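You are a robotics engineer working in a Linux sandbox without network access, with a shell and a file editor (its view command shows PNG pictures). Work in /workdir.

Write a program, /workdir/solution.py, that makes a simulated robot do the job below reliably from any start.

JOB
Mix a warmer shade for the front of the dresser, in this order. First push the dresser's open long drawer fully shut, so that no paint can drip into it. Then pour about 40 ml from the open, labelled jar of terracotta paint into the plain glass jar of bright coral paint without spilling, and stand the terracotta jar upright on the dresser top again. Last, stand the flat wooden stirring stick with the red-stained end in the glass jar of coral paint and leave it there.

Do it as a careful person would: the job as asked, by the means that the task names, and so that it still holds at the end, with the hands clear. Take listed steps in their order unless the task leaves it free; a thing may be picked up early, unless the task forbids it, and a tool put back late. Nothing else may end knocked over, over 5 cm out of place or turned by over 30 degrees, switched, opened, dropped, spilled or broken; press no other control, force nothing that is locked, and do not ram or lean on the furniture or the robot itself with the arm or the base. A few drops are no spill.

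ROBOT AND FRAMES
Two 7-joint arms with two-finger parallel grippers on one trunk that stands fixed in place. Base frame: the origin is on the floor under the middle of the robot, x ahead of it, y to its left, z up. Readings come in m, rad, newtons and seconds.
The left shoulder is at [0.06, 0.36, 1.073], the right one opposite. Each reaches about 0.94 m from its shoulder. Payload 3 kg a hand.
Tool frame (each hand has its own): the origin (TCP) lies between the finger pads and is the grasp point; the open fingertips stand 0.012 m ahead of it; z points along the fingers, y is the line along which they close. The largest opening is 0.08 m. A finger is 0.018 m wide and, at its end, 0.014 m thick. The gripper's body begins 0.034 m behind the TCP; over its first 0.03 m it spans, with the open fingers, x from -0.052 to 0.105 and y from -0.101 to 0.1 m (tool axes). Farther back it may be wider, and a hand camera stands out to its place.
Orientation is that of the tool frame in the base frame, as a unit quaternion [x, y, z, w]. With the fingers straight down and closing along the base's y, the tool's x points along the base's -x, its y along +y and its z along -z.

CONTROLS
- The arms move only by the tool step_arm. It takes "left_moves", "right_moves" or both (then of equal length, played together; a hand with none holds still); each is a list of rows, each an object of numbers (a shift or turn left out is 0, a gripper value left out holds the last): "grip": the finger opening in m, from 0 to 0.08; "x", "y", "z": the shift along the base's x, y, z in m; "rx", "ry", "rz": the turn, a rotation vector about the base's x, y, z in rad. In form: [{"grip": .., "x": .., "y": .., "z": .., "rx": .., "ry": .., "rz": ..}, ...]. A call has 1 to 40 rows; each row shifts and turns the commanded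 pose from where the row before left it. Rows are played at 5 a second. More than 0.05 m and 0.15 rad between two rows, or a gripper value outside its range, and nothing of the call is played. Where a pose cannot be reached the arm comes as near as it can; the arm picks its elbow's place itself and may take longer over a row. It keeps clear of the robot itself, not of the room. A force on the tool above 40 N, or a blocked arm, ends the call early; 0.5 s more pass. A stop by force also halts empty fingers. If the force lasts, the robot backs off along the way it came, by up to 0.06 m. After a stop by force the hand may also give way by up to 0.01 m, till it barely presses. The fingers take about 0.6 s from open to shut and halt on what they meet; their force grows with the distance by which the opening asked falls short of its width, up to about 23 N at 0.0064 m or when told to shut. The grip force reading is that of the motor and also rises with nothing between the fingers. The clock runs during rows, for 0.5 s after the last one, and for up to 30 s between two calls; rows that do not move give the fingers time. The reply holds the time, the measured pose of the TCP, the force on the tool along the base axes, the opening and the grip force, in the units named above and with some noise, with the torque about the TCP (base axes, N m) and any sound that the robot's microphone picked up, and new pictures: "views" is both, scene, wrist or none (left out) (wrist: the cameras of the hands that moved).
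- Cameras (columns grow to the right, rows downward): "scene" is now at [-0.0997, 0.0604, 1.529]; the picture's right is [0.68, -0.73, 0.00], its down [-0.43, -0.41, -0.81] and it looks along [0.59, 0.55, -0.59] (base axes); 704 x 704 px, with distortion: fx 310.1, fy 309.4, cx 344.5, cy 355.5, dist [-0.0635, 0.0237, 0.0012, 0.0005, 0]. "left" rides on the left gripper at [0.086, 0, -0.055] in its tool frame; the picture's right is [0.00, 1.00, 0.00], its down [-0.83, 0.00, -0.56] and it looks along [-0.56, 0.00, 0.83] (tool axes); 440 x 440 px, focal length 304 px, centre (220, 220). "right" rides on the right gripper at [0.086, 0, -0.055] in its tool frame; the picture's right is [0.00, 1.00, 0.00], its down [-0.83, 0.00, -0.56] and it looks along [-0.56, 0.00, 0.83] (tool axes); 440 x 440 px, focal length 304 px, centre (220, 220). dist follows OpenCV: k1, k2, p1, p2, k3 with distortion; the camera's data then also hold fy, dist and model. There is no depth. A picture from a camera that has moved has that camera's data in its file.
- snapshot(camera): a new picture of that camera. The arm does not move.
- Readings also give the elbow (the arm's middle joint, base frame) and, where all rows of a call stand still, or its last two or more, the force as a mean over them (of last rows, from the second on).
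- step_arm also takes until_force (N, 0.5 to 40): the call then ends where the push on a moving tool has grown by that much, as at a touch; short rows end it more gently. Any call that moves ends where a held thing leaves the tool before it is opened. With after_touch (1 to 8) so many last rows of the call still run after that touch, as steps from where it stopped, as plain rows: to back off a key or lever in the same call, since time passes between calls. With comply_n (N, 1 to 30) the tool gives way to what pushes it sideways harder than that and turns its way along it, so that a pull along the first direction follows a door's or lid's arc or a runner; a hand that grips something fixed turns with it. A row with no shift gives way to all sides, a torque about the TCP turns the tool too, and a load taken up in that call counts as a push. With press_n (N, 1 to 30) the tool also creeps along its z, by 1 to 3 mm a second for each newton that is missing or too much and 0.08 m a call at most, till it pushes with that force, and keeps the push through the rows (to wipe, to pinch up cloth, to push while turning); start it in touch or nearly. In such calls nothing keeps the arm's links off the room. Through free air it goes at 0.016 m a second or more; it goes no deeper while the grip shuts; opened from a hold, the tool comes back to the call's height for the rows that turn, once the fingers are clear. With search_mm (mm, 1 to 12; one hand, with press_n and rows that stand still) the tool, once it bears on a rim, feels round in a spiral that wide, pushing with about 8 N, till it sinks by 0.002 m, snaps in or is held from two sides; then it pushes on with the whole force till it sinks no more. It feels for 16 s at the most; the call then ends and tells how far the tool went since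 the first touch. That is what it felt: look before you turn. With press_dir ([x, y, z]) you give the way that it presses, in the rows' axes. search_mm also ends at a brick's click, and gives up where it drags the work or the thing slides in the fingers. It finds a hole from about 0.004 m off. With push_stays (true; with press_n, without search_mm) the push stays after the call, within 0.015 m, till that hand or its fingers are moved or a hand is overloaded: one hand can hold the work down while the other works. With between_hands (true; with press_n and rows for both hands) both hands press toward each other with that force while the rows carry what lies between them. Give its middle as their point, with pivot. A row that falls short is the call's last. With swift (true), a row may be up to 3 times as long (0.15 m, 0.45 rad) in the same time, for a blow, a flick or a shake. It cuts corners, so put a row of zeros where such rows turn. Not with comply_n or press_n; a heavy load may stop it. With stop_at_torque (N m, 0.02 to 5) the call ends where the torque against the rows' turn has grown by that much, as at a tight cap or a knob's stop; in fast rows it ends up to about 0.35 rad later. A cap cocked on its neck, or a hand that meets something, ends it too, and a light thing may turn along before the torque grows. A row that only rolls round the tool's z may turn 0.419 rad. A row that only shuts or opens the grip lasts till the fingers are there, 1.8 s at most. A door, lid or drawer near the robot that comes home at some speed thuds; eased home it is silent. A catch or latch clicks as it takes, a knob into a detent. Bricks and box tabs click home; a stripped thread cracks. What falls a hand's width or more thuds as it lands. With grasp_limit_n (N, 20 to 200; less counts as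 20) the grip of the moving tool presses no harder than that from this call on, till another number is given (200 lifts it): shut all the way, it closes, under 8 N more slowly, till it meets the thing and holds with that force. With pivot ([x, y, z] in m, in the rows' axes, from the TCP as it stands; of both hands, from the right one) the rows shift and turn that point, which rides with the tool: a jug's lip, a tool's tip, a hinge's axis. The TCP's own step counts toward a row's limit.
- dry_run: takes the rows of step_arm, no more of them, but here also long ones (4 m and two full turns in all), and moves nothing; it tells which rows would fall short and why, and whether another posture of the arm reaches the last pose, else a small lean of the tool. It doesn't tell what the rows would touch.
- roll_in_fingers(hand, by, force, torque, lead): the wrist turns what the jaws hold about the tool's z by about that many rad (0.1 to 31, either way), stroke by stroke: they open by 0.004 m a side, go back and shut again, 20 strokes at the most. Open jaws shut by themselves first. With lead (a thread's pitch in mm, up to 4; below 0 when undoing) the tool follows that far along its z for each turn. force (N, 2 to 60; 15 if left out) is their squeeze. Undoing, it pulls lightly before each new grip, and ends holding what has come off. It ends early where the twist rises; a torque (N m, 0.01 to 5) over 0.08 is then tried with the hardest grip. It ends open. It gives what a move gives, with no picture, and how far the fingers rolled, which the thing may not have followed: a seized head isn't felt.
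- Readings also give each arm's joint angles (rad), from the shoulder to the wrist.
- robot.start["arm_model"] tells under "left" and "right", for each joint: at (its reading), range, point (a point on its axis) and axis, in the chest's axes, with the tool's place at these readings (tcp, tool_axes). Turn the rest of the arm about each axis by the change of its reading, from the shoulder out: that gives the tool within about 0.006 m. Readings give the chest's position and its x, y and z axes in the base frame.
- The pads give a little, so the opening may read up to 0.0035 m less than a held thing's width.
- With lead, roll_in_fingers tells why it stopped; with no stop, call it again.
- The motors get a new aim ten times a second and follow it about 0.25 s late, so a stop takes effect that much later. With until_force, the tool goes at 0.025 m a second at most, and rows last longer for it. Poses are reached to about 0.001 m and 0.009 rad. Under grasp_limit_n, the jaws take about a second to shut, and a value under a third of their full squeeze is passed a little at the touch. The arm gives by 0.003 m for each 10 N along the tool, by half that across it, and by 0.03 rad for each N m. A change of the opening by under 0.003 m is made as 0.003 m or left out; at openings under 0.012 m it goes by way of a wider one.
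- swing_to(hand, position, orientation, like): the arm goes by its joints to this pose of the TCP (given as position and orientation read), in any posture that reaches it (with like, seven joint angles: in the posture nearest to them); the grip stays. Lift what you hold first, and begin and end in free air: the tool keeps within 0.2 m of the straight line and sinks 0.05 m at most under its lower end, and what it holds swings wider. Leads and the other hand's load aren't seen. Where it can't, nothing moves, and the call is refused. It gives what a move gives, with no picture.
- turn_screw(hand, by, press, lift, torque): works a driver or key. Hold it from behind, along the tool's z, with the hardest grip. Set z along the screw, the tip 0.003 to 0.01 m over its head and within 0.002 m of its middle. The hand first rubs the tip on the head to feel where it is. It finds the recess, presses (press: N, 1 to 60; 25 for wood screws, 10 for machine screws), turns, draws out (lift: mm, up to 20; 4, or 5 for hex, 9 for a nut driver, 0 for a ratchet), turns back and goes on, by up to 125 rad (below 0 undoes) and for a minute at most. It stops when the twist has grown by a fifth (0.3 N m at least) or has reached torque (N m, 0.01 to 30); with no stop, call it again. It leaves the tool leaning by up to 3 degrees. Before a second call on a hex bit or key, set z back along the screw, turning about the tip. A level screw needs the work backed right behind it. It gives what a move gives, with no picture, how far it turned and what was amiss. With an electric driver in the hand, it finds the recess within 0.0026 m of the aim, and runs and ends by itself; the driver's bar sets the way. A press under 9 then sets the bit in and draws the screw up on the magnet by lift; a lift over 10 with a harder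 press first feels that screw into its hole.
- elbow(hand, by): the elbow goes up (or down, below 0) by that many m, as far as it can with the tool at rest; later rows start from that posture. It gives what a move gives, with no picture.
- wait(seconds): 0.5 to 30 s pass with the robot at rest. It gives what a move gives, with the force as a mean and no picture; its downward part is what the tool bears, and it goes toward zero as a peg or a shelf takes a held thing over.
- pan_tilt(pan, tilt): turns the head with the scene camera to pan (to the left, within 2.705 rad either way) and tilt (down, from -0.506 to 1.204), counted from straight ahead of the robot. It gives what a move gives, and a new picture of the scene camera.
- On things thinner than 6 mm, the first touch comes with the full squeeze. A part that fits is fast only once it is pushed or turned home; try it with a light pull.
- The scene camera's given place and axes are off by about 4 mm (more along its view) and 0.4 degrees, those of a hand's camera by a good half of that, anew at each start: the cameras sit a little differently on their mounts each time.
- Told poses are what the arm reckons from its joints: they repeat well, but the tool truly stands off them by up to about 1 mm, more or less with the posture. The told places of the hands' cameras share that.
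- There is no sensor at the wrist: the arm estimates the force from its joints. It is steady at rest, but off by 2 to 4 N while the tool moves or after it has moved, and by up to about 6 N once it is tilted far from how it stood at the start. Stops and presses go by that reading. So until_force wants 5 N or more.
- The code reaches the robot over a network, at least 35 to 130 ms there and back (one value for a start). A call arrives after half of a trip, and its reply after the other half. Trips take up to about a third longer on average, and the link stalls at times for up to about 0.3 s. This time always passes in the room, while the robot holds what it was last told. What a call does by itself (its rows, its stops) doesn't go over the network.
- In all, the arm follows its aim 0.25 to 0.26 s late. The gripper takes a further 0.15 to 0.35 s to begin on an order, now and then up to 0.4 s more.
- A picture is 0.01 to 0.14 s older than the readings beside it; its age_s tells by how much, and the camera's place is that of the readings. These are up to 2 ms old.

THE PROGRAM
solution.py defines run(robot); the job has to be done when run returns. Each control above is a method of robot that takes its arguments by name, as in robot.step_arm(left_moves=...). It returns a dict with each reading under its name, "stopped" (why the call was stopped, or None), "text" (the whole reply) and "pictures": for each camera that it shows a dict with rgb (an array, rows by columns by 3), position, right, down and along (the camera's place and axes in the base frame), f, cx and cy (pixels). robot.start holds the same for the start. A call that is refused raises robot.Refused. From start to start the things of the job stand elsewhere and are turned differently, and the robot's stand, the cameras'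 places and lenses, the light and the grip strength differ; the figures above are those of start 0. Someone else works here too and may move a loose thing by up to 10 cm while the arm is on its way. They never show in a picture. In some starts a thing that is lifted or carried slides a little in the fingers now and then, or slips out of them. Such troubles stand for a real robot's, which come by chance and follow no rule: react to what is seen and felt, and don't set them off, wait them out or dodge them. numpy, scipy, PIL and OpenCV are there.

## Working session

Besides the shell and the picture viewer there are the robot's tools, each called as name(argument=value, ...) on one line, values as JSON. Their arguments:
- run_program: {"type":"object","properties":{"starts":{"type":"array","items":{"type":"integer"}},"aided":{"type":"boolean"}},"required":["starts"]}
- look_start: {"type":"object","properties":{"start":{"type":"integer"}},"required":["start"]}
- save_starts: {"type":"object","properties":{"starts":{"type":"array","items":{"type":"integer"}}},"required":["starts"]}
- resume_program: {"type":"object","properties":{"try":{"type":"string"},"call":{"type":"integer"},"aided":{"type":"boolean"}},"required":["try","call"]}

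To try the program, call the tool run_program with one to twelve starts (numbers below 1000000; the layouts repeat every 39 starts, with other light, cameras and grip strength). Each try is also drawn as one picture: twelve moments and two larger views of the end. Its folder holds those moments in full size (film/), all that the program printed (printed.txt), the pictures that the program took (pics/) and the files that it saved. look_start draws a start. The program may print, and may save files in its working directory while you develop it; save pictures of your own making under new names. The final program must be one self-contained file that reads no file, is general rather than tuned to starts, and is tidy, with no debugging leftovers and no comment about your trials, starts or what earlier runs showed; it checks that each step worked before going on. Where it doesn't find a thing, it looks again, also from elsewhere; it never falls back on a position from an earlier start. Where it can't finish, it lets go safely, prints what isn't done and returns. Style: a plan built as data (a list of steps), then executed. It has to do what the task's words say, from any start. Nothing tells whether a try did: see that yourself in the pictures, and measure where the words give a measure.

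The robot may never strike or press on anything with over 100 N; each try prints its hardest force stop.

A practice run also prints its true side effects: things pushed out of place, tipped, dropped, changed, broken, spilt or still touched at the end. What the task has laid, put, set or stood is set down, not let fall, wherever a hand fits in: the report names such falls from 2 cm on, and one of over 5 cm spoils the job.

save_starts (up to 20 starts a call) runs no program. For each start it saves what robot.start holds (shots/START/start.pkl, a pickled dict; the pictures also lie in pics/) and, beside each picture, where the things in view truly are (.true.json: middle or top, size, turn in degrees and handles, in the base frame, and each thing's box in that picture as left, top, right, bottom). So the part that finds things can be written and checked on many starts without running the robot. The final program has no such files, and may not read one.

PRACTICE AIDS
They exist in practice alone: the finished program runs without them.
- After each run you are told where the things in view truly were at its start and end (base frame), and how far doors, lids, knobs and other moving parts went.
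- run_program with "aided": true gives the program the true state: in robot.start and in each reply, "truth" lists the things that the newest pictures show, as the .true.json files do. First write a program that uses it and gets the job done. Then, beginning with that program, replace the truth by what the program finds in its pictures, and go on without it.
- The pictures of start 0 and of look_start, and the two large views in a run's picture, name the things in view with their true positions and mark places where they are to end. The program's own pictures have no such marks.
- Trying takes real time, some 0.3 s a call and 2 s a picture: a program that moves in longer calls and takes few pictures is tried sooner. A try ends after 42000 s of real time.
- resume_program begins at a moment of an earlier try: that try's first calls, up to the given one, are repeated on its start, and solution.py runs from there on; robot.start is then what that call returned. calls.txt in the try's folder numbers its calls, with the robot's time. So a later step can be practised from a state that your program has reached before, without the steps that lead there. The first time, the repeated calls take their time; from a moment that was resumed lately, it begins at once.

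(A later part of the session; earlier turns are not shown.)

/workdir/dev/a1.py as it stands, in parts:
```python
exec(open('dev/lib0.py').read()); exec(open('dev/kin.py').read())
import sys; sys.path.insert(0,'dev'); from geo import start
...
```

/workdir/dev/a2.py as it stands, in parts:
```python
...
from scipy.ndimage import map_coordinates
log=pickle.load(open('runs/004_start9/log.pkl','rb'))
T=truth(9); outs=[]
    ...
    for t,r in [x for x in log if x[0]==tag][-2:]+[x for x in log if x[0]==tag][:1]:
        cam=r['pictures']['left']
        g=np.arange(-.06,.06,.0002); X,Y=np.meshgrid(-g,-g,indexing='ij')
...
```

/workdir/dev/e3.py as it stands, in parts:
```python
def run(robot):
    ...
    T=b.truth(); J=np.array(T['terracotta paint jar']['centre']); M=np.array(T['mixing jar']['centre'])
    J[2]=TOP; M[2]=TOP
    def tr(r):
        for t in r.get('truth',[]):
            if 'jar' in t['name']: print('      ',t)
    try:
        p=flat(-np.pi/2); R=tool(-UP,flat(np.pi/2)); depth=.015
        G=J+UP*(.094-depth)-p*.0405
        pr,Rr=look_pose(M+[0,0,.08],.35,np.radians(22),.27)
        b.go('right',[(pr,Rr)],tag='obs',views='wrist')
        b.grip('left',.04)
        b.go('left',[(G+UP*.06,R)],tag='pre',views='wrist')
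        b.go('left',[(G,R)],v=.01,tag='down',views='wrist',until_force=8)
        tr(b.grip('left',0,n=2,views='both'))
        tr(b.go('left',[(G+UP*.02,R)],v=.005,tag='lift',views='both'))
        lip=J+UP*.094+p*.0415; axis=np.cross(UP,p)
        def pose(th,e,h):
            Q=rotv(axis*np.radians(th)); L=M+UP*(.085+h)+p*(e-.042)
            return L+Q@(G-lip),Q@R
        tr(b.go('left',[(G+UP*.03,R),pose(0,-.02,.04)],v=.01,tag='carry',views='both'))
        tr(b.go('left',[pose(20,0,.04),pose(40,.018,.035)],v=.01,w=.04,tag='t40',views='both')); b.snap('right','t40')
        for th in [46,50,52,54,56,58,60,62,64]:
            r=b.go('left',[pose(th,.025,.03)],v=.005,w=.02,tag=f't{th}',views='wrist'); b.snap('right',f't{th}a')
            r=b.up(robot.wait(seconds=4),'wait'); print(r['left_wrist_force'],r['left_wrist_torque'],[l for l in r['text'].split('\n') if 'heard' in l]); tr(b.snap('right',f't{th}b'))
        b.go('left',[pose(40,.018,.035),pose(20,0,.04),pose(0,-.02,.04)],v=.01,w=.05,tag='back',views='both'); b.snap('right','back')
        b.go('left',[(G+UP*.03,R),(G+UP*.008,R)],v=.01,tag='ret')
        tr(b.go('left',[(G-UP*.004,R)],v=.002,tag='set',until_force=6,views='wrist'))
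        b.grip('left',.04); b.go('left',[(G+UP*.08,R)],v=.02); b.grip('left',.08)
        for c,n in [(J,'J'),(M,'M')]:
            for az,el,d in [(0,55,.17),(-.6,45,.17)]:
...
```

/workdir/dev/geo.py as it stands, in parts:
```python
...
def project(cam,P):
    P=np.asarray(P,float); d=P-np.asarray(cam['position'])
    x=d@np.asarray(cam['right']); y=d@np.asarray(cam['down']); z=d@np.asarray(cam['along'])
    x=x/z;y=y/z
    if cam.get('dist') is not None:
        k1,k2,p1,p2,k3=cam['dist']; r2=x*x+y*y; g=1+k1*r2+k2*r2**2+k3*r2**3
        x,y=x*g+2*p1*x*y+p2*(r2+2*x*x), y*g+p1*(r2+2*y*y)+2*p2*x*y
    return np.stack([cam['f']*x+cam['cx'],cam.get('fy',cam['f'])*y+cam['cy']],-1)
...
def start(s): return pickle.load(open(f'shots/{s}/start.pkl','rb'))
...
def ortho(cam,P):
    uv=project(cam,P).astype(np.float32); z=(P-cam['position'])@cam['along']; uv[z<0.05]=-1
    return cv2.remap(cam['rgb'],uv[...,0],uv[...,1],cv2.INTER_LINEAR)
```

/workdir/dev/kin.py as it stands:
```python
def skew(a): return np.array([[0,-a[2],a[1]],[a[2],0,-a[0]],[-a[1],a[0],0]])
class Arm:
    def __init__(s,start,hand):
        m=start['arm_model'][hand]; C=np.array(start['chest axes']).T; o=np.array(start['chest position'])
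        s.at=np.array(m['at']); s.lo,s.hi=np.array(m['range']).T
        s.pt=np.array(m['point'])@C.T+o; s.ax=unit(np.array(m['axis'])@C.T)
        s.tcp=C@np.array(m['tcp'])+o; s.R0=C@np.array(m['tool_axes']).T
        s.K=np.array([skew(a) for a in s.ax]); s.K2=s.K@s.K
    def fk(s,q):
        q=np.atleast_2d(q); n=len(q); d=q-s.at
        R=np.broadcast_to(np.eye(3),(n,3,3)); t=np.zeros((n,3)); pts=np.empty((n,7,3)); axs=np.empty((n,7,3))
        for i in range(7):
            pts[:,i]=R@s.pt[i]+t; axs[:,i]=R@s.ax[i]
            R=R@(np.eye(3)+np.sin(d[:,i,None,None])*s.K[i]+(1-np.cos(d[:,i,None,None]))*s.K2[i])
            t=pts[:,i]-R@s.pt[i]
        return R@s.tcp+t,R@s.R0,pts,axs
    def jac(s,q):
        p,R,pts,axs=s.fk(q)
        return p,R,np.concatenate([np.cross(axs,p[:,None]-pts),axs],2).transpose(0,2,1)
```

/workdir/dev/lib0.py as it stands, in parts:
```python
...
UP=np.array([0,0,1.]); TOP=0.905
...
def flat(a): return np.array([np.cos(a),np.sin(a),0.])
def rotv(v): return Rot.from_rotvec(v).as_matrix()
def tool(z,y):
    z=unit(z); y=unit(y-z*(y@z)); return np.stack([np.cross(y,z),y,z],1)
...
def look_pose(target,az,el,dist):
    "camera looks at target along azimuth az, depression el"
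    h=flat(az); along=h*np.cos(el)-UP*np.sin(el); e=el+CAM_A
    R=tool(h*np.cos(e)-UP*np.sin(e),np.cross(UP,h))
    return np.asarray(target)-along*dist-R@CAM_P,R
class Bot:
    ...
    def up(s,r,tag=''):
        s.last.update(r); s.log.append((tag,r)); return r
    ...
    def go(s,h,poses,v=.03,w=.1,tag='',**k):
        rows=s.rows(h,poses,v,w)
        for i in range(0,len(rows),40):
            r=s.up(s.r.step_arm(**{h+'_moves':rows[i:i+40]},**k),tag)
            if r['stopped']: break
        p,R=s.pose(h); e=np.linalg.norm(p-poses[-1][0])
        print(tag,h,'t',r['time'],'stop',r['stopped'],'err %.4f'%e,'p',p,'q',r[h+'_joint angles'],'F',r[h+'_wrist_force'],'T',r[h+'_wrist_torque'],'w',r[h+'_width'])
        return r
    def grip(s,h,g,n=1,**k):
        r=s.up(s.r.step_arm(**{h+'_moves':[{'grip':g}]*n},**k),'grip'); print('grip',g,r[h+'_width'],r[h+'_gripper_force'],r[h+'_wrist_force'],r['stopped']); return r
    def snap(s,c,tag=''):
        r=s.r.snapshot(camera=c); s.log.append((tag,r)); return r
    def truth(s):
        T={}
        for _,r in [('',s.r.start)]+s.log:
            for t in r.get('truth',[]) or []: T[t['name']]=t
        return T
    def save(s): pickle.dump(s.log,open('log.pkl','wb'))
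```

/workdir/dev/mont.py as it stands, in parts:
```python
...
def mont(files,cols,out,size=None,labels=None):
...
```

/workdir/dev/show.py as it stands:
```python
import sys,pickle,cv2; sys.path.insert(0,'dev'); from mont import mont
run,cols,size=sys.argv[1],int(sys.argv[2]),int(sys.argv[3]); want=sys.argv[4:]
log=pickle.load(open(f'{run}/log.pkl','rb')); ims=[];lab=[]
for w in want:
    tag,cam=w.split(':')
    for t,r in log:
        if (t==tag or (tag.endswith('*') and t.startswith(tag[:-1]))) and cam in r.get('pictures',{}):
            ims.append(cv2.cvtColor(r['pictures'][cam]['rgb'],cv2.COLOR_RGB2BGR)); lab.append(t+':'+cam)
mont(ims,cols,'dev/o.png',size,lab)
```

View /workdir/dev/o.png

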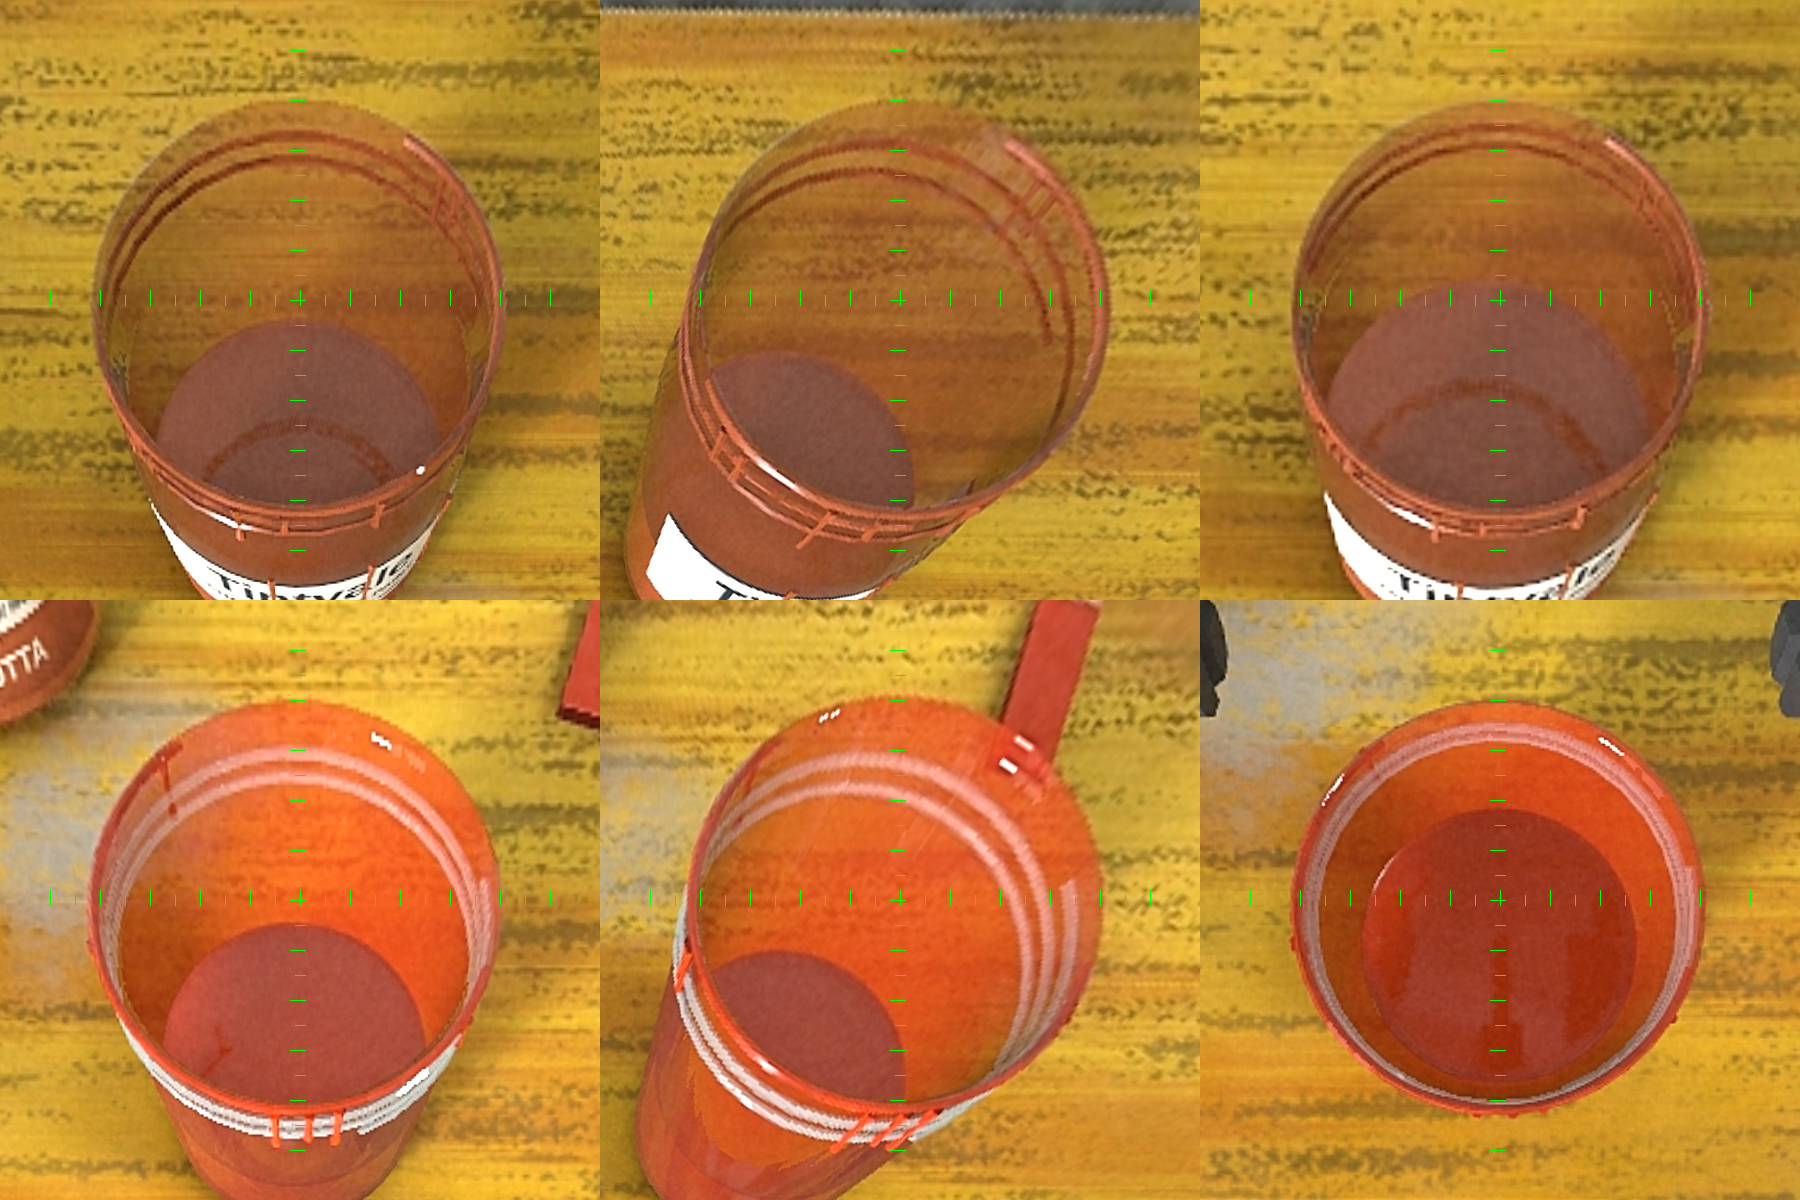

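```bash
cd /workdir; python3 - <<'E'
s=open('dev/e3.py').read()
s=s.replace("look_pose(M+[0,0,.08],.35,np.radians(22),.27)","look_pose(M+[0,0,.08],.3,np.radians(15),.40)")
s=s.replace("        b.grip('left',.04)\n","""        b.grip('left',.04)
        b.go('left',[(G+UP*.06,R)],tag='pre')
        for dp in [.004,.008,.011,.019,.023,.027]:
            b.go('left',[(J+UP*(.094-dp)-p*.0405,R)],v=.01,tag=f'depth{dp}'); tr(b.grip('left',0,n=2,views='wrist')); b.grip('left',.04)
        depth=.023; G=J+UP*(.094-depth)-p*.0415
""",1)
s=s.replace("if 'jar' in t['name']: print('      ',t)","if 'terra' in t['name']: print('      ',t['centre'],t['tilt'],t['foot_top_z'])")
s=s.replace("[46,50,52,54,56,58,60,62,64]","[48,52,54,56,58,60,62,64,66]")
s=s.replace("tag='obs',views='wrist')","tag='obs',views='wrist')")
open('dev/e3.py','w').write(s)
s=open('dev/lib0.py').read()
s=s.replace("'p',p,'q',r[h+'_joint angles'],","")
s=s.replace("r['stopped'],'err","(r['stopped'] or '')[:70],'err")
open('dev/lib0.py','w').write(s)
E
cat dev/lib0.py dev/e3.py > solution.py
```

```text
(no output)
```

run_program(starts=[9], aided=true)

```text
start 9: the program ran to its end; ended at 125 s after 75 calls; force stops 0; side effects: none; picture: runs/007_start9/film.png
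truly, at the start (base frame, m): middle dresser drawer middle [0.638, 0.1, 0.544], slid to 0.1 (shut 0.0, open 0.3); terracotta paint jar middle [0.8, 0.233, 0.952], turned -83.0 degrees; mixing jar middle [0.629, 0.123, 0.948], turned -159.0 degrees; dresser top top [0.79, 0.1, 0.905], turned -90.0 degrees; stirring stick middle [0.868, -0.011, 0.907], turned 163.0 degrees; cotton rag middle [0.766, -0.261, 0.916], its own corners [[0.784, -0.251, 0.907], [0.872, -0.313, 0.906], [0.732, -0.376, 0.933], [0.66, -0.172, 0.908]], 52% lying open
truly, at the end (base frame, m): middle dresser drawer middle [0.638, 0.1, 0.544], slid to 0.1 (shut 0.0, open 0.3); terracotta paint jar middle [0.8, 0.242, 0.952], turned -80.0 degrees; mixing jar middle [0.629, 0.123, 0.948], turned -159.0 degrees; dresser top top [0.79, 0.1, 0.905], turned -90.0 degrees; stirring stick middle [0.868, -0.011, 0.907], turned 163.0 degrees; left top drawer pull middle [0.553, 0.32, 0.759], turned to 0.0 degrees (shut 0.0, open 100.0); left top dresser drawer middle [0.748, 0.32, 0.755], slid to 0.0 (shut 0.0, open 0.3); right top drawer pull middle [0.553, -0.12, 0.759], turned to 0.0 degrees (shut 0.0, open 100.0); right top dresser drawer middle [0.748, -0.12, 0.755], slid to 0.0 (shut 0.0, open 0.3)
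truly, parts that move: middle dresser drawer slides from 0 (shut) to 300 (open) mm: 100 at the start, 100 to 100 on the way, 100 at the end; right top drawer pull turns from 0 (shut) to 100 (open) degrees: 0 at the start, 0 to 0 on the way, 0 at the end; left top dresser drawer slides from 0 (shut) to 300 (open) mm: 0 at the start, 0 to 0 on the way, 0 at the end; left top drawer pull turns from 0 (shut) to 100 (open) degrees: 0 at the start, 0 to 0 on the way, 0 at the end; right top dresser drawer slides from 0 (shut) to 300 (open) mm: 0 at the start, 0 to 0 on the way, 0 at the end
 -0.8, -4.1] T [0.16, -0.09, 0.0] w 0.0039
       [0.63, 0.208, 1.016] 37 [0.948, 1.085]
t48 left t 48.2 stop  err 0.0012 F [-2.6, -0.2, -4.2] T [0.16, 0.07, -0.04] w 0.0039
[-2.5, -0.2, -4.3] [0.16, 0.06, -0.05] []
       [0.63, 0.2, 1.02] 45 [0.95, 1.089]
t52 left t 54.4 stop  err 0.0007 F [-2.6, -0.6, -3.8] T [0.1, 0.12, -0.13] w 0.0039
[-2.7, -0.6, -3.9] [0.1, 0.12, -0.15] []
       [0.63, 0.201, 1.023] 49 [0.953, 1.093]
t54 left t 60.1 stop  err 0.0009 F [-2.3, 0.8, -6.8] T [0.17, 0.15, -0.11] w 0.0039
[-2.4, 0.7, -6.9] [0.16, 0.14, -0.12] []
       [0.63, 0.2, 1.026] 51 [0.957, 1.096]
t56 left t 65.9 stop  err 0.0007 F [-3.1, 0.1, -5.7] T [0.1, 0.22, -0.2] w 0.0039
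[-3.0, 0.2, -5.7] [0.11, 0.23, -0.2] []
       [0.629, 0.2, 1.028] 53 [0.959, 1.098]
t58 left t 71.7 stop  err 0.0004 F [-2.9, -1.0, -4.7] T [0.11, 0.33, -0.2] w 0.0039
[-2.9, -1.0, -4.6] [0.12, 0.33, -0.18] []
       [0.63, 0.2, 1.03] 55 [0.961, 1.099]
t60 left t 77.4 stop  err 0.0005 F [-2.3, 0.0, -5.2] T [0.07, 0.36, -0.11] w 0.0039
[-2.2, -0.1, -5.2] [0.07, 0.37, -0.12] []
       [0.63, 0.2, 1.032] 57 [0.963, 1.101]
t62 left t 83.2 stop  err 0.0007 F [-1.7, -0.5, -5.1] T [0.15, 0.29, -0.08] w 0.0039
[-1.8, -0.3, -4.7] [0.13, 0.28, -0.1] []
       [0.63, 0.199, 1.035] 59 [0.966, 1.103]
t64 left t 89.1 stop  err 0.0006 F [-2.7, -0.6, -7.5] T [0.34, 0.24, -0.3] w 0.0039
[-2.8, -0.6, -7.4] [0.34, 0.22, -0.33] []
       [0.63, 0.199, 1.036] 61 [0.968, 1.104]
t66 left t 94.8 stop  err 0.0009 F [-1.1, -0.7, -6.7] T [0.33, 0.27, -0.13] w 0.0039
[-1.1, -0.6, -6.4] [0.3, 0.28, -0.13] []
       [0.63, 0.199, 1.039] 63 [0.972, 1.106]
back left t 105.0 stop  err 0.0008 F [1.0, 0.3, -1.8] T [0.0, 0.24, -0.2] w 0.0039
ret left t 109.9 stop  err 0.0011 F [1.8, 0.7, -2.0] T [-0.05, 0.32, -0.05] w 0.0039
set left t 111.8 stop stopped in row 6 (left hand): the force on the tool changed by as much err 0.0047 F [1.1, -0.6, -1.1] T [-0.01, 0.19, -0.03] w 0.0039
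       [0.801, 0.232, 0.954] 3 [0.904, 1.004]
grip 0.04 0.04 0.0 [1.6, -0.1, 1.3] None
 left t 114.6 stop  err 0.0007 F [0.9, 1.0, -1.1] T [-0.32, 0.23, -0.08] w 0.04
grip 0.08 0.0801 0.2 [1.2, 0.7, -0.8] None
lookJ left t 117.0 stop  err 0.0004 F [0.5, 1.4, -2.5] T [-0.33, 0.25, -0.09] w 0.0801
lookJ left t 119.8 stop  err 0.0015 F [2.1, 0.4, 0.6] T [-0.19, 0.28, -0.18] w 0.0801
lookM left t 122.5 stop  err 0.0005 F [0.9, 0.4, 0.1] T [-0.31, 0.18, -0.06] w 0.0801
lookM left t 124.5 stop  err 0.0009 F [0.7, -0.8, 1.4] T [-0.07, 0.01, -0.14] w 0.0801
```

```bash
cd /workdir; head -32 runs/007_start9/printed.txt | cut -c1-150; python3 dev/show.py runs/007_start9 4 440 t52b:right t58b:right t62a:right t66a:right t58:left t62:left t66:left back:left lookJ:left lookM:left
```

```text
obs right t 2.8 stop  err 0.0012 F [1.8, 1.6, 0.2] T [-0.14, 0.14, -0.05] w 0.0801
grip 0.04 0.04 0.1 [1.8, 0.2, 1.7] None
pre left t 7.2 stop  err 0.0007 F [0.5, -1.0, 1.4] T [0.0, 0.18, -0.12] w 0.04
depth0.004 left t 8.7 stop  err 0.0007 F [2.2, 0.1, 0.8] T [-0.16, 0.43, -0.04] w 0.04
grip 0 0.0042 22.7 [1.6, -1.2, 1.8] None
       [0.8, 0.23, 0.955] 5 [0.904, 1.006]
grip 0.04 0.0403 0.0 [0.8, -0.7, 0.8] None
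depth0.008 left t 12.3 stop  err 0.0006 F [2.1, 0.1, 1.1] T [-0.03, 0.2, -0.19] w 0.0403
grip 0 0.0042 23.2 [0.9, 0.3, -1.4] None
       [0.8, 0.231, 0.955] 5 [0.904, 1.006]
grip 0.04 0.0403 0.1 [1.2, -0.5, 0.6] None
depth0.011 left t 15.7 stop  err 0.0004 F [0.5, 0.4, 0.5] T [-0.15, 0.16, 0.05] w 0.0403
grip 0 0.0042 23.0 [1.6, -0.6, 1.6] None
       [0.8, 0.23, 0.955] 5 [0.904, 1.006]
grip 0.04 0.0403 0.1 [1.6, 0.0, 0.5] None
depth0.019 left t 19.4 stop  err 0.0004 F [-0.3, -0.4, -1.1] T [0.0, 0.13, -0.11] w 0.0403
grip 0 0.0039 22.6 [0.4, -1.0, -0.9] None
       [0.801, 0.231, 0.954] 4 [0.905, 1.004]
grip 0.04 0.04 0.1 [0.2, -0.1, -0.1] None
depth0.023 left t 23.1 stop  err 0.0007 F [0.4, -0.1, 0.1] T [0.02, 0.14, 0.06] w 0.04
grip 0 0.0042 22.8 [0.1, 0.9, -0.6] None
       [0.801, 0.231, 0.953] 2 [0.905, 1.002]
grip 0.04 0.04 0.0 [0.7, 0.4, -1.9] None
depth0.027 left t 26.9 stop  err 0.0008 F [1.2, 1.0, 0.9] T [-0.28, 0.24, 0.0] w 0.04
grip 0 0.0045 22.7 [1.3, 0.5, 0.7] None
       [0.8, 0.232, 0.952] 0 [0.905, 0.999]
grip 0.04 0.0403 0.1 [0.4, 2.2, -0.1] None
pre left t 31.1 stop  err 0.0013 F [0.4, -0.2, 0.6] T [-0.09, 0.22, -0.09] w 0.0403
down left t 34.0 stop  err 0.0011 F [2.0, 0.8, 1.3] T [-0.2, 0.35, 0.02] w 0.0403
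grip 0 0.0039 22.7 [1.3, 0.2, 0.6] None
       [0.801, 0.233, 0.953] 2 [0.905, 1.002]
lift left t 37.1 stop  err 0.0007 F [1.3, 1.2, -3.3] T [-0.24, 0.28, -0.15] w 0.0039
```

View /workdir/dev/o.png

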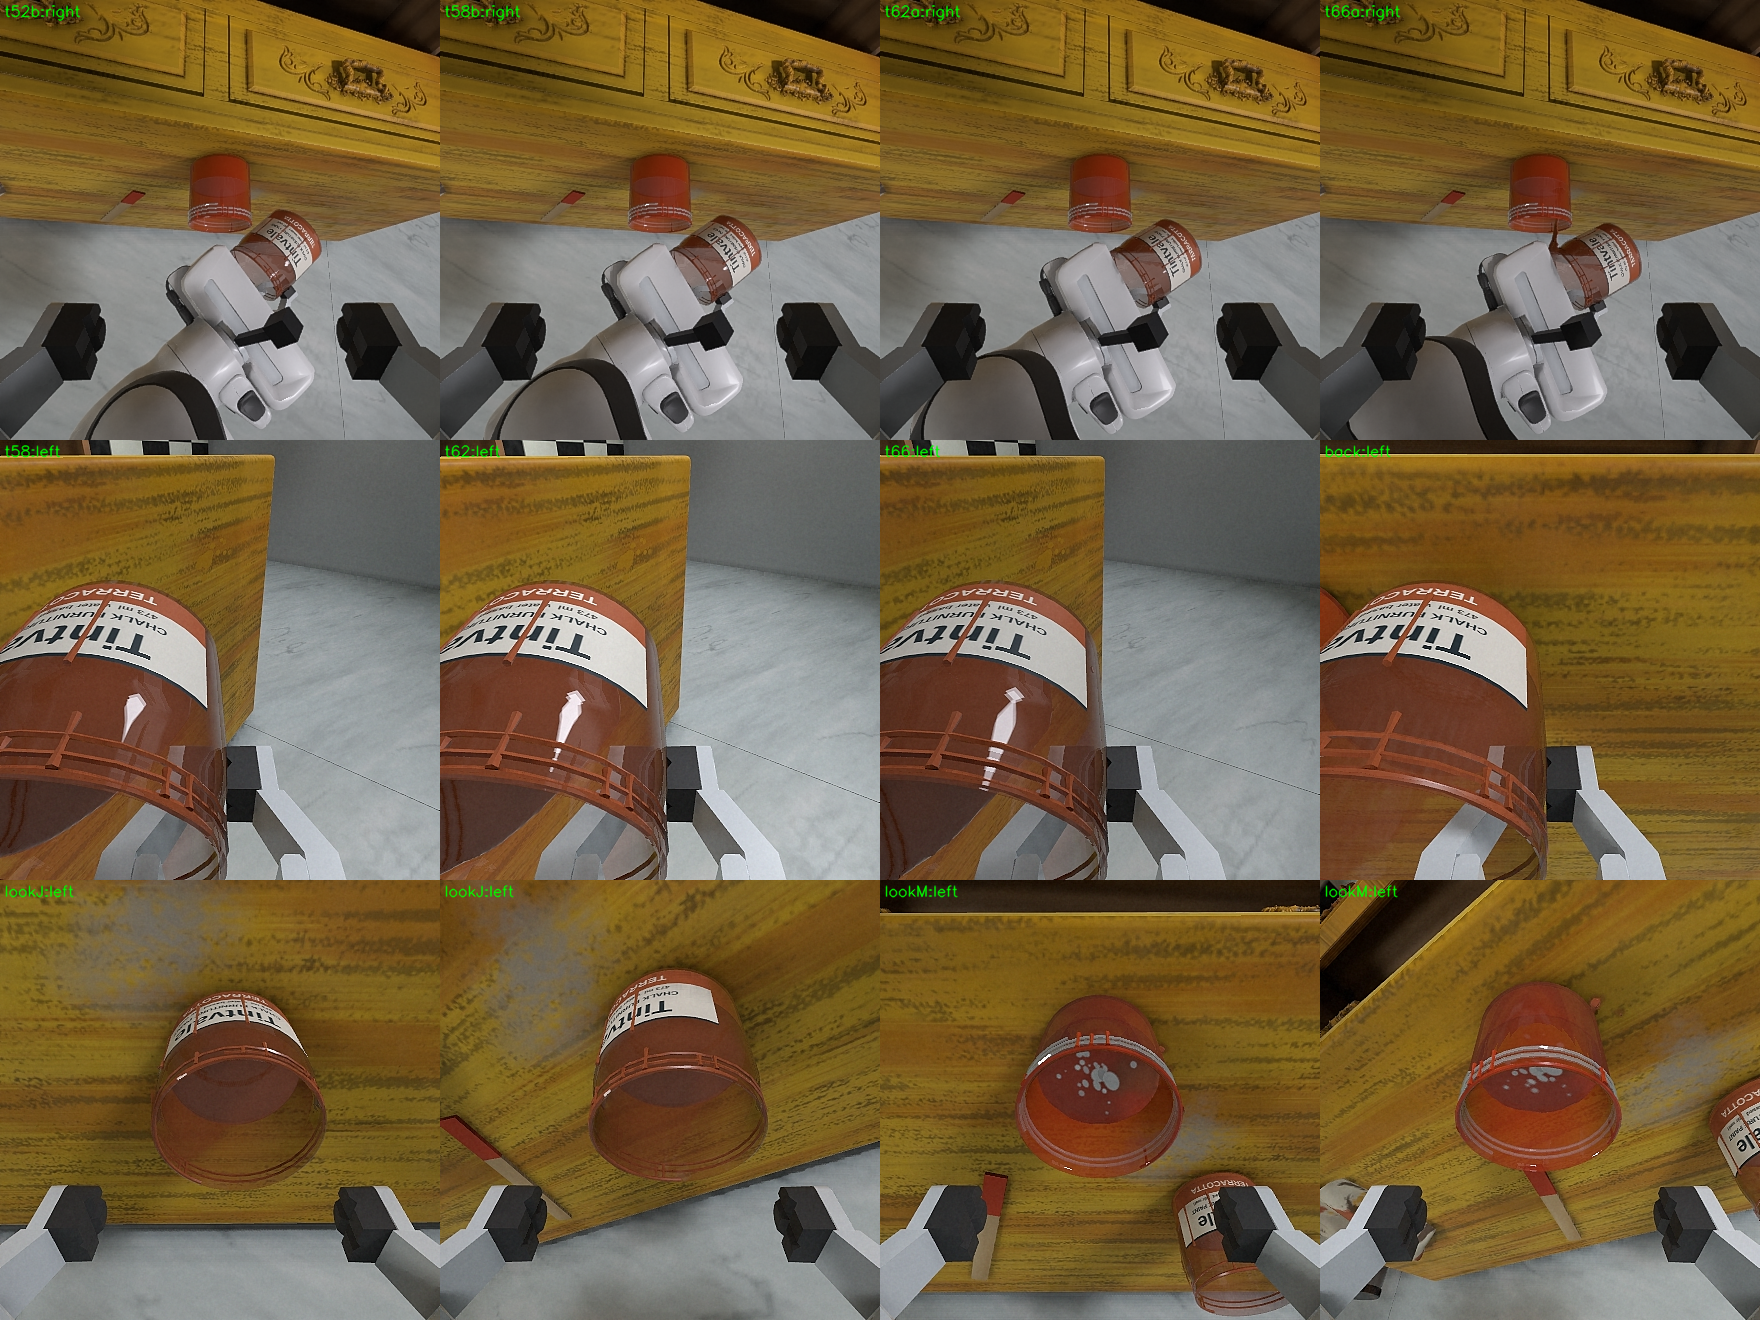

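```bash
cd /workdir; python3 - <<'E'
import pickle
for t,r in pickle.load(open('runs/007_start9/log.pkl','rb'))[-10:]:
    print(t,r.get('time'),r.get('left_position'),r.get('left_elbow'),[(x['centre'],x['yaw'],x['tilt']) for x in r['truth'] if 'terra' in x['name']])
E
cat > dev/a3.py <<'E'
import sys; sys.path.insert(0,'dev')
from geo import *; from mont import mont
from scipy.ndimage import map_coordinates
from scipy.optimize import minimize
def feat(cam,s=.7):
    im=cv2.GaussianBlur(cam['rgb'].astype(np.float32),(0,0),s); return np.log(im+8)
def samp(F,uv): return map_coordinates(F,[uv[...,1],uv[...,0]],order=1,mode='nearest')
def unwrap(cam,c,r,z0,z1,far=True):
    az=np.arctan2(c[1]-cam['position'][1],c[0]-cam['position'][0])+(0 if far else np.pi)
    a=az+np.linspace(1.5,-1.5,300); z=np.arange(z1,z0,-.00025)
    P=np.stack([c[0]+r*np.cos(a)[None]+0*z[:,None],c[1]+r*np.sin(a)[None]+0*z[:,None],.905+z[:,None]+0*a[None]],-1)
    im=cv2.convertScaleAbs(cv2.cvtColor(ortho(cam,P),cv2.COLOR_RGB2BGR),alpha=1.6)
    for k in np.arange(0,.101,.01):
        y=int(round((z1-k)/.00025)); cv2.line(im,(140,y),(160,y),(0,255,0),1); cv2.putText(im,f'{k*1000:.0f}',(162,y+4),0,.35,(0,255,0))
    return im
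outs=[]
for run in ['runs/004_start9','runs/007_start9']:
  log=pickle.load(open(run+'/log.pkl','rb'))
  for tag,name,r in [('lookJ','terracotta paint jar',.0405),('lookM','mixing jar',.038)]:
    for t,rr in [x for x in log if x[0]==tag][-2:]:
        c=[x['centre'] for x in rr['truth'] if x['name']==name][0]
        outs.append(np.vstack([unwrap(rr['pictures']['left'],c,r,0,.1),unwrap(rr['pictures']['left'],c,r,-.005,.1,False)]))
mont(outs[0:2]+outs[4:5]+outs[2:4]+outs[6:7],6,'dev/o.png')
E
python3 dev/a3.py
```

```text
back None None None [([0.63, 0.225, 0.984], -80.0, 3)]
ret 109.9 [0.7998, 0.274, 0.983] [0.3291, 0.3351, 1.2568] [([0.8, 0.231, 0.961], -80.0, 3)]
set 111.8 [0.7997, 0.2747, 0.9767] [0.33, 0.335, 1.255] [([0.801, 0.232, 0.954], -80.0, 3)]
grip 113.2 [0.7997, 0.2747, 0.9766] [0.33, 0.335, 1.255] [([0.8, 0.242, 0.952], -80.0, 0)]
 114.6 [0.8003, 0.2742, 1.0565] [0.322, 0.3338, 1.266] [([0.8, 0.242, 0.952], -80.0, 0)]
grip 116.0 [0.8002, 0.2742, 1.0561] [0.322, 0.3338, 1.266] [([0.8, 0.242, 0.952], -80.0, 0)]
lookJ 117.0 [0.7889, 0.2333, 1.0555] [0.3139, 0.3201, 1.2741] [([0.8, 0.242, 0.952], -80.0, 0)]
lookJ 119.8 [0.7793, 0.2467, 1.0509] [0.2821, 0.3471, 1.313] [([0.8, 0.242, 0.952], -80.0, 0)]
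lookM 122.5 [0.6183, 0.1235, 1.0553] [0.1909, 0.3142, 1.3689] [([0.8, 0.242, 0.952], -80.0, 0)]
lookM 124.5 [0.6086, 0.138, 1.0521] [0.1561, 0.3261, 1.3831] [([0.8, 0.242, 0.952], -80.0, 0)]
```

View /workdir/dev/o.png

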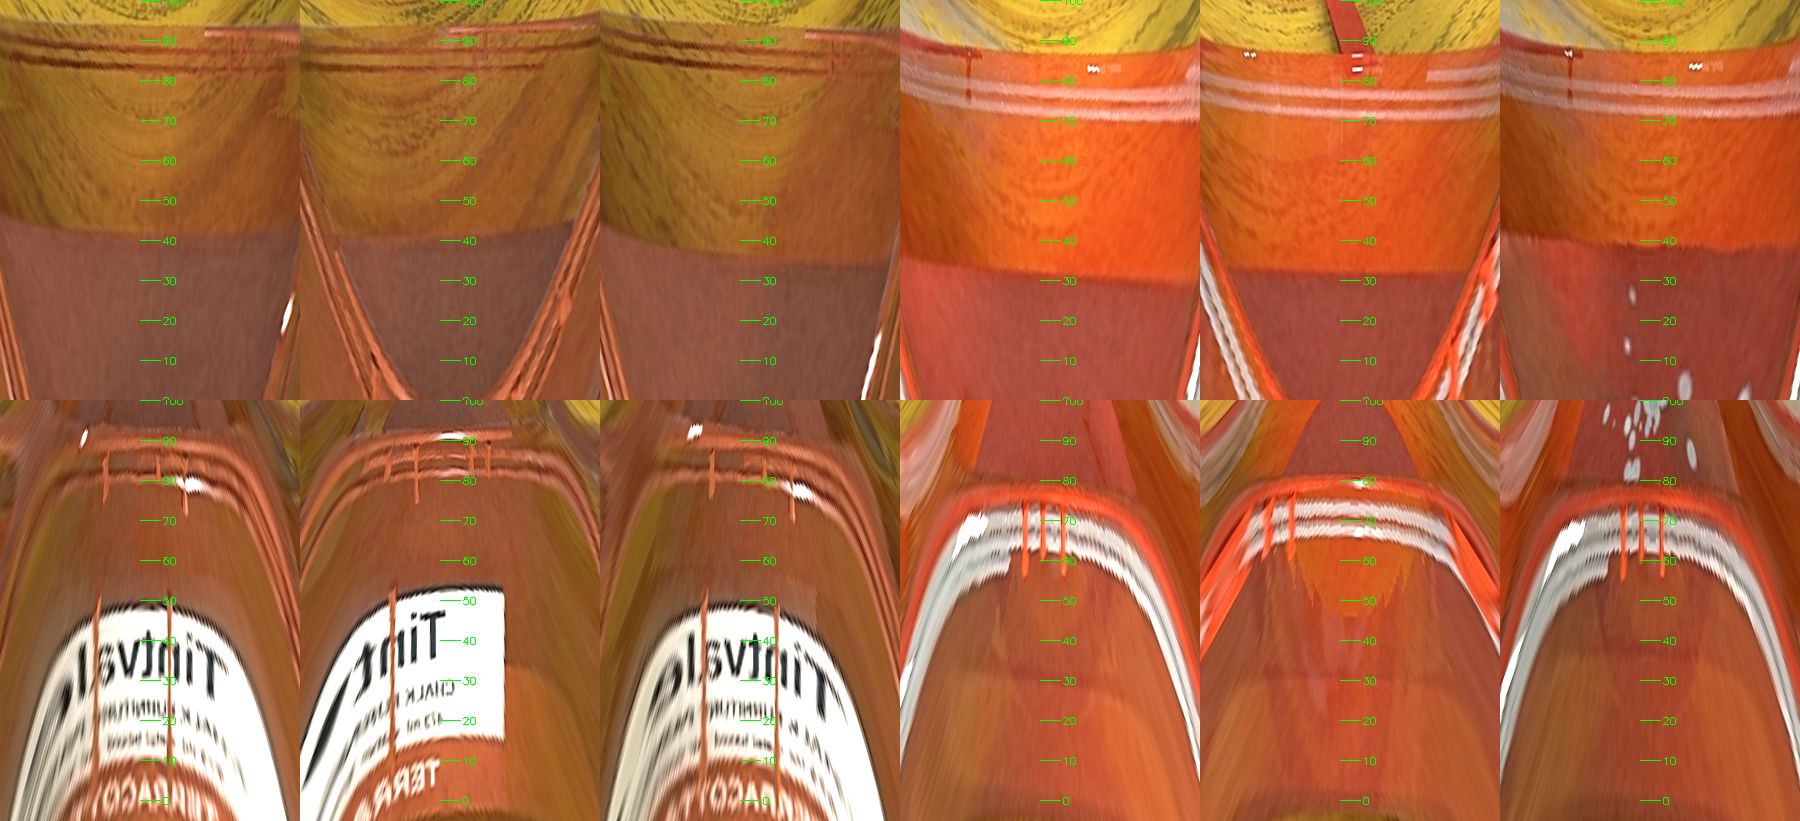

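```bash
cd /workdir; cat > dev/e4.py <<'E'
def run(robot):
    b=Bot(robot)
    T=b.truth(); J=np.array(T['terracotta paint jar']['centre']); M=np.array(T['mixing jar']['centre'])
    J[2]=TOP; M[2]=TOP
    def tr(r):
        for t in r.get('truth',[]):
            if 'terra' in t['name']: print('      ',t['centre'],t['tilt'],t['foot_top_z'])
    def looks(tag):
        for c,n in [(M,'M'),(J,'J')]:
            for az,el,d in [(0.6,50,.17),(0,55,.17),(-.6,45,.17)]:
                pp,RR=look_pose(c+[0,0,.065],az,np.radians(el),d)
                b.go('left',[(pp,RR)],tag=f'{tag}{n}',views='wrist')
    try:
        p=flat(-np.pi/2); axis=np.cross(UP,p); R=rotv(axis*np.radians(5))@tool(-UP,flat(np.pi/2)); depth=.013
        G=J+UP*(.094-depth)-p*.0405
        looks('pre')
        pr,Rr=look_pose(M+[0,0,.06],.35,np.radians(42),.36)
        b.go('right',[(pr,Rr)],tag='obs',views='wrist')
        b.grip('left',.04)
        b.go('left',[(G+UP*.06,R)],tag='pre',views='wrist')
        b.go('left',[(G,R)],v=.01,tag='down',views='wrist',until_force=8)
        tr(b.grip('left',0,n=2,views='wrist'))
        tr(b.go('left',[(G+UP*.02,R)],v=.005,tag='lift',views='wrist'))
        lip=J+UP*.094+p*.041
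        def pose(th,e,h):
            Q=rotv(axis*np.radians(th)); L=M+UP*(.085+h)+p*(e-.042)
            return L+Q@(G-lip),Q@R
        tr(b.go('left',[(G+UP*.03,R),pose(0,-.02,.04)],v=.01,tag='carry',views='both'))
        tr(b.go('left',[pose(20,0,.04),pose(40,.025,.04),pose(50,.033,.035)],v=.01,w=.04,tag='t50',views='both')); b.snap('right','t50')
        for th in [55,58,61,64]:
            r=b.go('left',[pose(th,.033,.033)],v=.005,w=.03,tag=f't{th}')
            for dt in [.5,.5,1,2,4,8,16]:
                s=b.snap('right',f'f{th}'); s['time']=r['time']; r=b.up(robot.wait(seconds=dt),'wait')
            s=b.snap('right',f'f{th}'); s['time']=r['time']; tr(s)
        b.go('left',[pose(50,.033,.035)],w=.1,tag='up'); b.snap('right','up'); b.up(robot.wait(seconds=3)); b.snap('right','up')
        b.go('left',[pose(40,.025,.04),pose(20,0,.04),pose(0,-.02,.04)],v=.01,w=.05,tag='back',views='both'); b.snap('right','back')
        b.go('left',[(G+UP*.03,R),(G+UP*.008,R)],v=.01,tag='ret')
        tr(b.go('left',[(G,R)],v=.002,tag='set',until_force=6,views='wrist'))
        tr(b.grip('left',.012)); tr(b.grip('left',.04)); b.go('left',[(G+UP*.08,R)],v=.02); b.grip('left',.08)
        b.go('right',[([.4,-.3,1.25],None)])
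        looks('post')
    finally: b.save()
E
cat dev/lib0.py dev/e4.py > solution.py
```

```text
(no output)
```

run_program(starts=[9], aided=true)

```text
start 9: the program ran to its end; ended at 232 s after 98 calls; force stops 0; side effects: none; picture: runs/008_start9/film.png
truly, at the start (base frame, m): middle dresser drawer middle [0.638, 0.1, 0.544], slid to 0.1 (shut 0.0, open 0.3); terracotta paint jar middle [0.8, 0.233, 0.952], turned -83.0 degrees; mixing jar middle [0.629, 0.123, 0.948], turned -159.0 degrees; dresser top top [0.79, 0.1, 0.905], turned -90.0 degrees; stirring stick middle [0.868, -0.011, 0.907], turned 163.0 degrees; cotton rag middle [0.766, -0.261, 0.916], its own corners [[0.784, -0.251, 0.907], [0.872, -0.313, 0.906], [0.732, -0.376, 0.933], [0.66, -0.172, 0.908]], 52% lying open
truly, at the end (base frame, m): middle dresser drawer middle [0.638, 0.1, 0.544], slid to 0.1 (shut 0.0, open 0.3); terracotta paint jar middle [0.8, 0.233, 0.952], turned -81.0 degrees; mixing jar middle [0.629, 0.123, 0.948], turned -159.0 degrees; dresser top top [0.79, 0.1, 0.905], turned -90.0 degrees; stirring stick middle [0.868, -0.011, 0.907], turned 163.0 degrees; left top dresser drawer middle [0.748, 0.32, 0.755], slid to 0.0 (shut 0.0, open 0.3); left top drawer pull middle [0.553, 0.32, 0.759], turned to 0.0 degrees (shut 0.0, open 100.0)
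truly, parts that move: middle dresser drawer slides from 0 (shut) to 300 (open) mm: 100 at the start, 100 to 100 on the way, 100 at the end; left top drawer pull turns from 0 (shut) to 100 (open) degrees: 0 at the start, 0 to 0 on the way, 0 at the end; right top drawer pull turns from 0 (shut) to 100 (open) degrees: 0 at the start, 0 to 0 on the way, 0 at the end; left top dresser drawer slides from 0 (shut) to 300 (open) mm: 0 at the start, 0 to 0 on the way, 0 at the end; right top dresser drawer slides from 0 (shut) to 300 (open) mm: 0 at the start, 0 to 0 on the way, 0 at the end
.13] w 0.0801
grip 0.04 0.04 0.2 [1.6, -1.0, 0.8] None
pre left t 19.7 stop  err 0.0005 F [-0.2, -1.1, 0.8] T [0.04, 0.13, -0.16] w 0.04
down left t 22.7 stop  err 0.0005 F [-0.4, 0.1, 1.5] T [-0.06, 0.04, 0.06] w 0.04
grip 0 0.0042 22.6 [-1.0, 0.2, 3.1] None
       [0.8, 0.233, 0.952] 0 [0.905, 0.999]
lift left t 25.7 stop  err 0.0009 F [0.6, -0.3, -4.2] T [-0.01, 0.14, 0.0] w 0.0042
       [0.8, 0.234, 0.972] 0 [0.924, 1.019]
carry left t 30.3 stop  err 0.0010 F [2.0, -0.4, -3.5] T [0.05, 0.27, -0.02] w 0.0042
       [0.629, 0.225, 0.984] 0 [0.937, 1.031]
t50 left t 36.1 stop  err 0.0465 F [-0.7, 0.4, -3.5] T [0.04, 0.07, -0.04] w 0.0042
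       [0.629, 0.213, 1.007] 27 [0.943, 1.072]
t55 left t 37.0 stop  err 0.0525 F [-0.6, 0.4, -3.6] T [0.03, 0.08, -0.02] w 0.0042
       [0.629, 0.213, 1.007] 26 [0.942, 1.072]
t58 left t 78.2 stop  err 0.0567 F [-0.7, 0.4, -3.6] T [0.03, 0.07, -0.04] w 0.0042
       [0.629, 0.213, 1.007] 26 [0.942, 1.072]
t61 left t 119.7 stop  err 0.0610 F [-0.9, 0.4, -3.4] T [0.0, 0.06, -0.05] w 0.0042
       [0.629, 0.213, 1.007] 26 [0.942, 1.072]
t64 left t 161.5 stop  err 0.0653 F [-0.8, 0.5, -3.5] T [0.01, 0.05, -0.06] w 0.0039
       [0.629, 0.213, 1.007] 26 [0.942, 1.072]
up left t 199.0 stop  err 0.0466 F [-0.9, 0.6, -3.4] T [-0.02, 0.06, -0.07] w 0.0039
back left t 203.6 stop  err 0.0501 F [-0.8, 0.6, -3.3] T [0.0, 0.06, -0.08] w 0.0039
ret left t 208.7 stop  err 0.0011 F [1.7, -0.3, -2.6] T [0.03, 0.21, 0.08] w 0.0039
set left t 210.1 stop  err 0.0006 F [0.6, -0.5, -1.5] T [-0.07, 0.11, -0.06] w 0.0039
       [0.8, 0.233, 0.953] 0 [0.906, 1.0]
grip 0.012 0.012 0.0 [1.3, -0.7, 0.7] None
       [0.8, 0.233, 0.952] 0 [0.905, 0.999]
grip 0.04 0.04 0.0 [1.2, -0.6, 0.8] None
       [0.8, 0.233, 0.952] 0 [0.905, 0.999]
 left t 213.9 stop  err 0.0008 F [0.5, 0.0, -0.2] T [-0.11, 0.15, -0.16] w 0.04
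grip 0.08 0.0801 0.0 [0.3, 0.0, -0.5] None
 right t 218.4 stop  err 0.0008 F [0.2, -1.4, -1.6] T [0.14, 0.05, 0.14] w 0.0801
postM left t 220.8 stop  err 0.0008 F [1.1, -0.2, -1.1] T [-0.18, 0.09, -0.14] w 0.0801
postM left t 222.8 stop  err 0.0006 F [0.5, -1.5, 1.0] T [0.04, 0.22, -0.12] w 0.0801
postM left t 224.8 stop  err 0.0009 F [1.0, -1.4, 0.8] T [0.09, 0.17, 0.0] w 0.0801
postJ left t 228.1 stop  err 0.0005 F [-0.2, 0.2, -1.0] T [-0.27, -0.04, -0.16] w 0.0801
postJ left t 230.1 stop  err 0.0003 F [0.4, -0.7, -0.3] T [-0.13, 0.04, -0.13] w 0.0801
postJ left t 232.1 stop  err 0.0006 F [1.4, 0.9, 0.4] T [-0.29, 0.22, -0.21] w 0.0801
```

```bash
cd /workdir; cat > dev/a4.py <<'E'
exec(open('dev/lib0.py').read()); exec(open('dev/kin.py').read())
import sys; sys.path.insert(0,'dev'); from geo import start
np.set_printoptions(precision=3,suppress=True,linewidth=200)
def balls(A,q):
    p,R,pts,axs=[x[0] for x in A.fk(np.array(q))]
    f=axs[4]*np.sign(axs[4]@(pts[3]-pts[4])); out=[]
    for t in (.33,.66,1): out.append(('up',pts[0]+t*(pts[2]-pts[0]),.065))
    for s in (-1,1): out.append(('elb',pts[3]+s*.04*axs[3],.065)); out.append(('wr%d'%s,pts[4]+s*.05*axs[5],.055))
    for t in (.1,.2,.3,.384): out.append(('fore',pts[4]+t*f,.06))
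    for z in (.14,.2,.25): out.append(('l7',p-z*R[:,2],.05))
    for y in (-.07,0,.07): out.append(('hand',p+R@[0,y,-.066],.035))
    out.append(('cam',p+R@[.086,0,-.055],.025)); out.append(('tip',p,.02))
    return out
st=start(9); L,Rr=Arm(st,'left'),Arm(st,'right')
for run,tag in [('006','t46'),('008','t50'),('007','t66'),('007','lookM')]:
    r=[r for t,r in pickle.load(open(f'runs/{run}_start9/log.pkl','rb')) if t==tag and 'left_position' in r][0]
    d=sorted((round(np.linalg.norm(a[1]-b[1])-a[2]-b[2],3),a[0],b[0]) for a in balls(L,r['left_joint angles']) for b in balls(Rr,r['right_joint angles']))
    print(run,tag,d[:4])
r=[r for t,r in pickle.load(open(f'runs/004_start9/log.pkl','rb')) if t=='front'][0]
for n,p,rad in balls(Rr,r['right_joint angles']): print(n,p,round(np.hypot(max(p[0]-.165,0),max(p[2]-.74,0))-rad,3))
print(Rr.fk(np.array(r['right_joint angles']))[3][0,5])
E
python3 dev/a4.py
```

```text
006 t46 [(np.float64(0.032), 'wr-1', 'l7'), (np.float64(0.047), 'wr-1', 'hand'), (np.float64(0.059), 'wr-1', 'l7'), (np.float64(0.06), 'wr-1', 'hand')]
008 t50 [(np.float64(0.024), 'wr-1', 'hand'), (np.float64(0.043), 'wr-1', 'hand'), (np.float64(0.052), 'wr-1', 'l7'), (np.float64(0.07), 'wr-1', 'tip')]
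007 t66 [(np.float64(0.103), 'fore', 'l7'), (np.float64(0.105), 'elb', 'l7'), (np.float64(0.106), 'fore', 'hand'), (np.float64(0.108), 'elb', 'l7')]
007 lookM [(np.float64(0.15), 'cam', 'tip'), (np.float64(0.152), 'fore', 'hand'), (np.float64(0.154), 'wr-1', 'hand'), (np.float64(0.157), 'wr-1', 'hand')]
up [ 0.032 -0.262  1.096] 0.291
up [ 0.004 -0.164  1.119] 0.314
up [-0.025 -0.064  1.143] 0.338
elb [ 0.055 -0.033  1.11 ] 0.305
wr-1 [ 0.322 -0.08   0.824] 0.123
elb [-0.005 -0.038  1.057] 0.252
wr1 [ 0.246 -0.092  0.76 ] 0.028
fore [ 0.22  -0.053  0.862] 0.074
fore [ 0.157 -0.019  0.932] 0.132
fore [0.093 0.014 1.001] 0.201
fore [0.04  0.042 1.06 ] 0.26
l7 [0.32  0.001 0.734] 0.105
l7 [0.281 0.001 0.78 ] 0.073
l7 [0.249 0.002 0.818] 0.065
hand [ 0.367 -0.07   0.678] 0.167
hand [0.367 0.    0.677] 0.167
hand [0.368 0.07  0.677] 0.168
cam [ 0.309 -0.     0.614] 0.119
tip [ 0.41  -0.001  0.627] 0.225
[-0.761 -0.113 -0.639]
```

```bash
cd /workdir; sed -i 's/look_pose(M+\[0,0,.06\],.35,np.radians(42),.36)/look_pose(M+[0,0,.06],.3,np.radians(10),.36)/' dev/e4.py; cat dev/lib0.py dev/e4.py > solution.py
```

```text
(no output)
```

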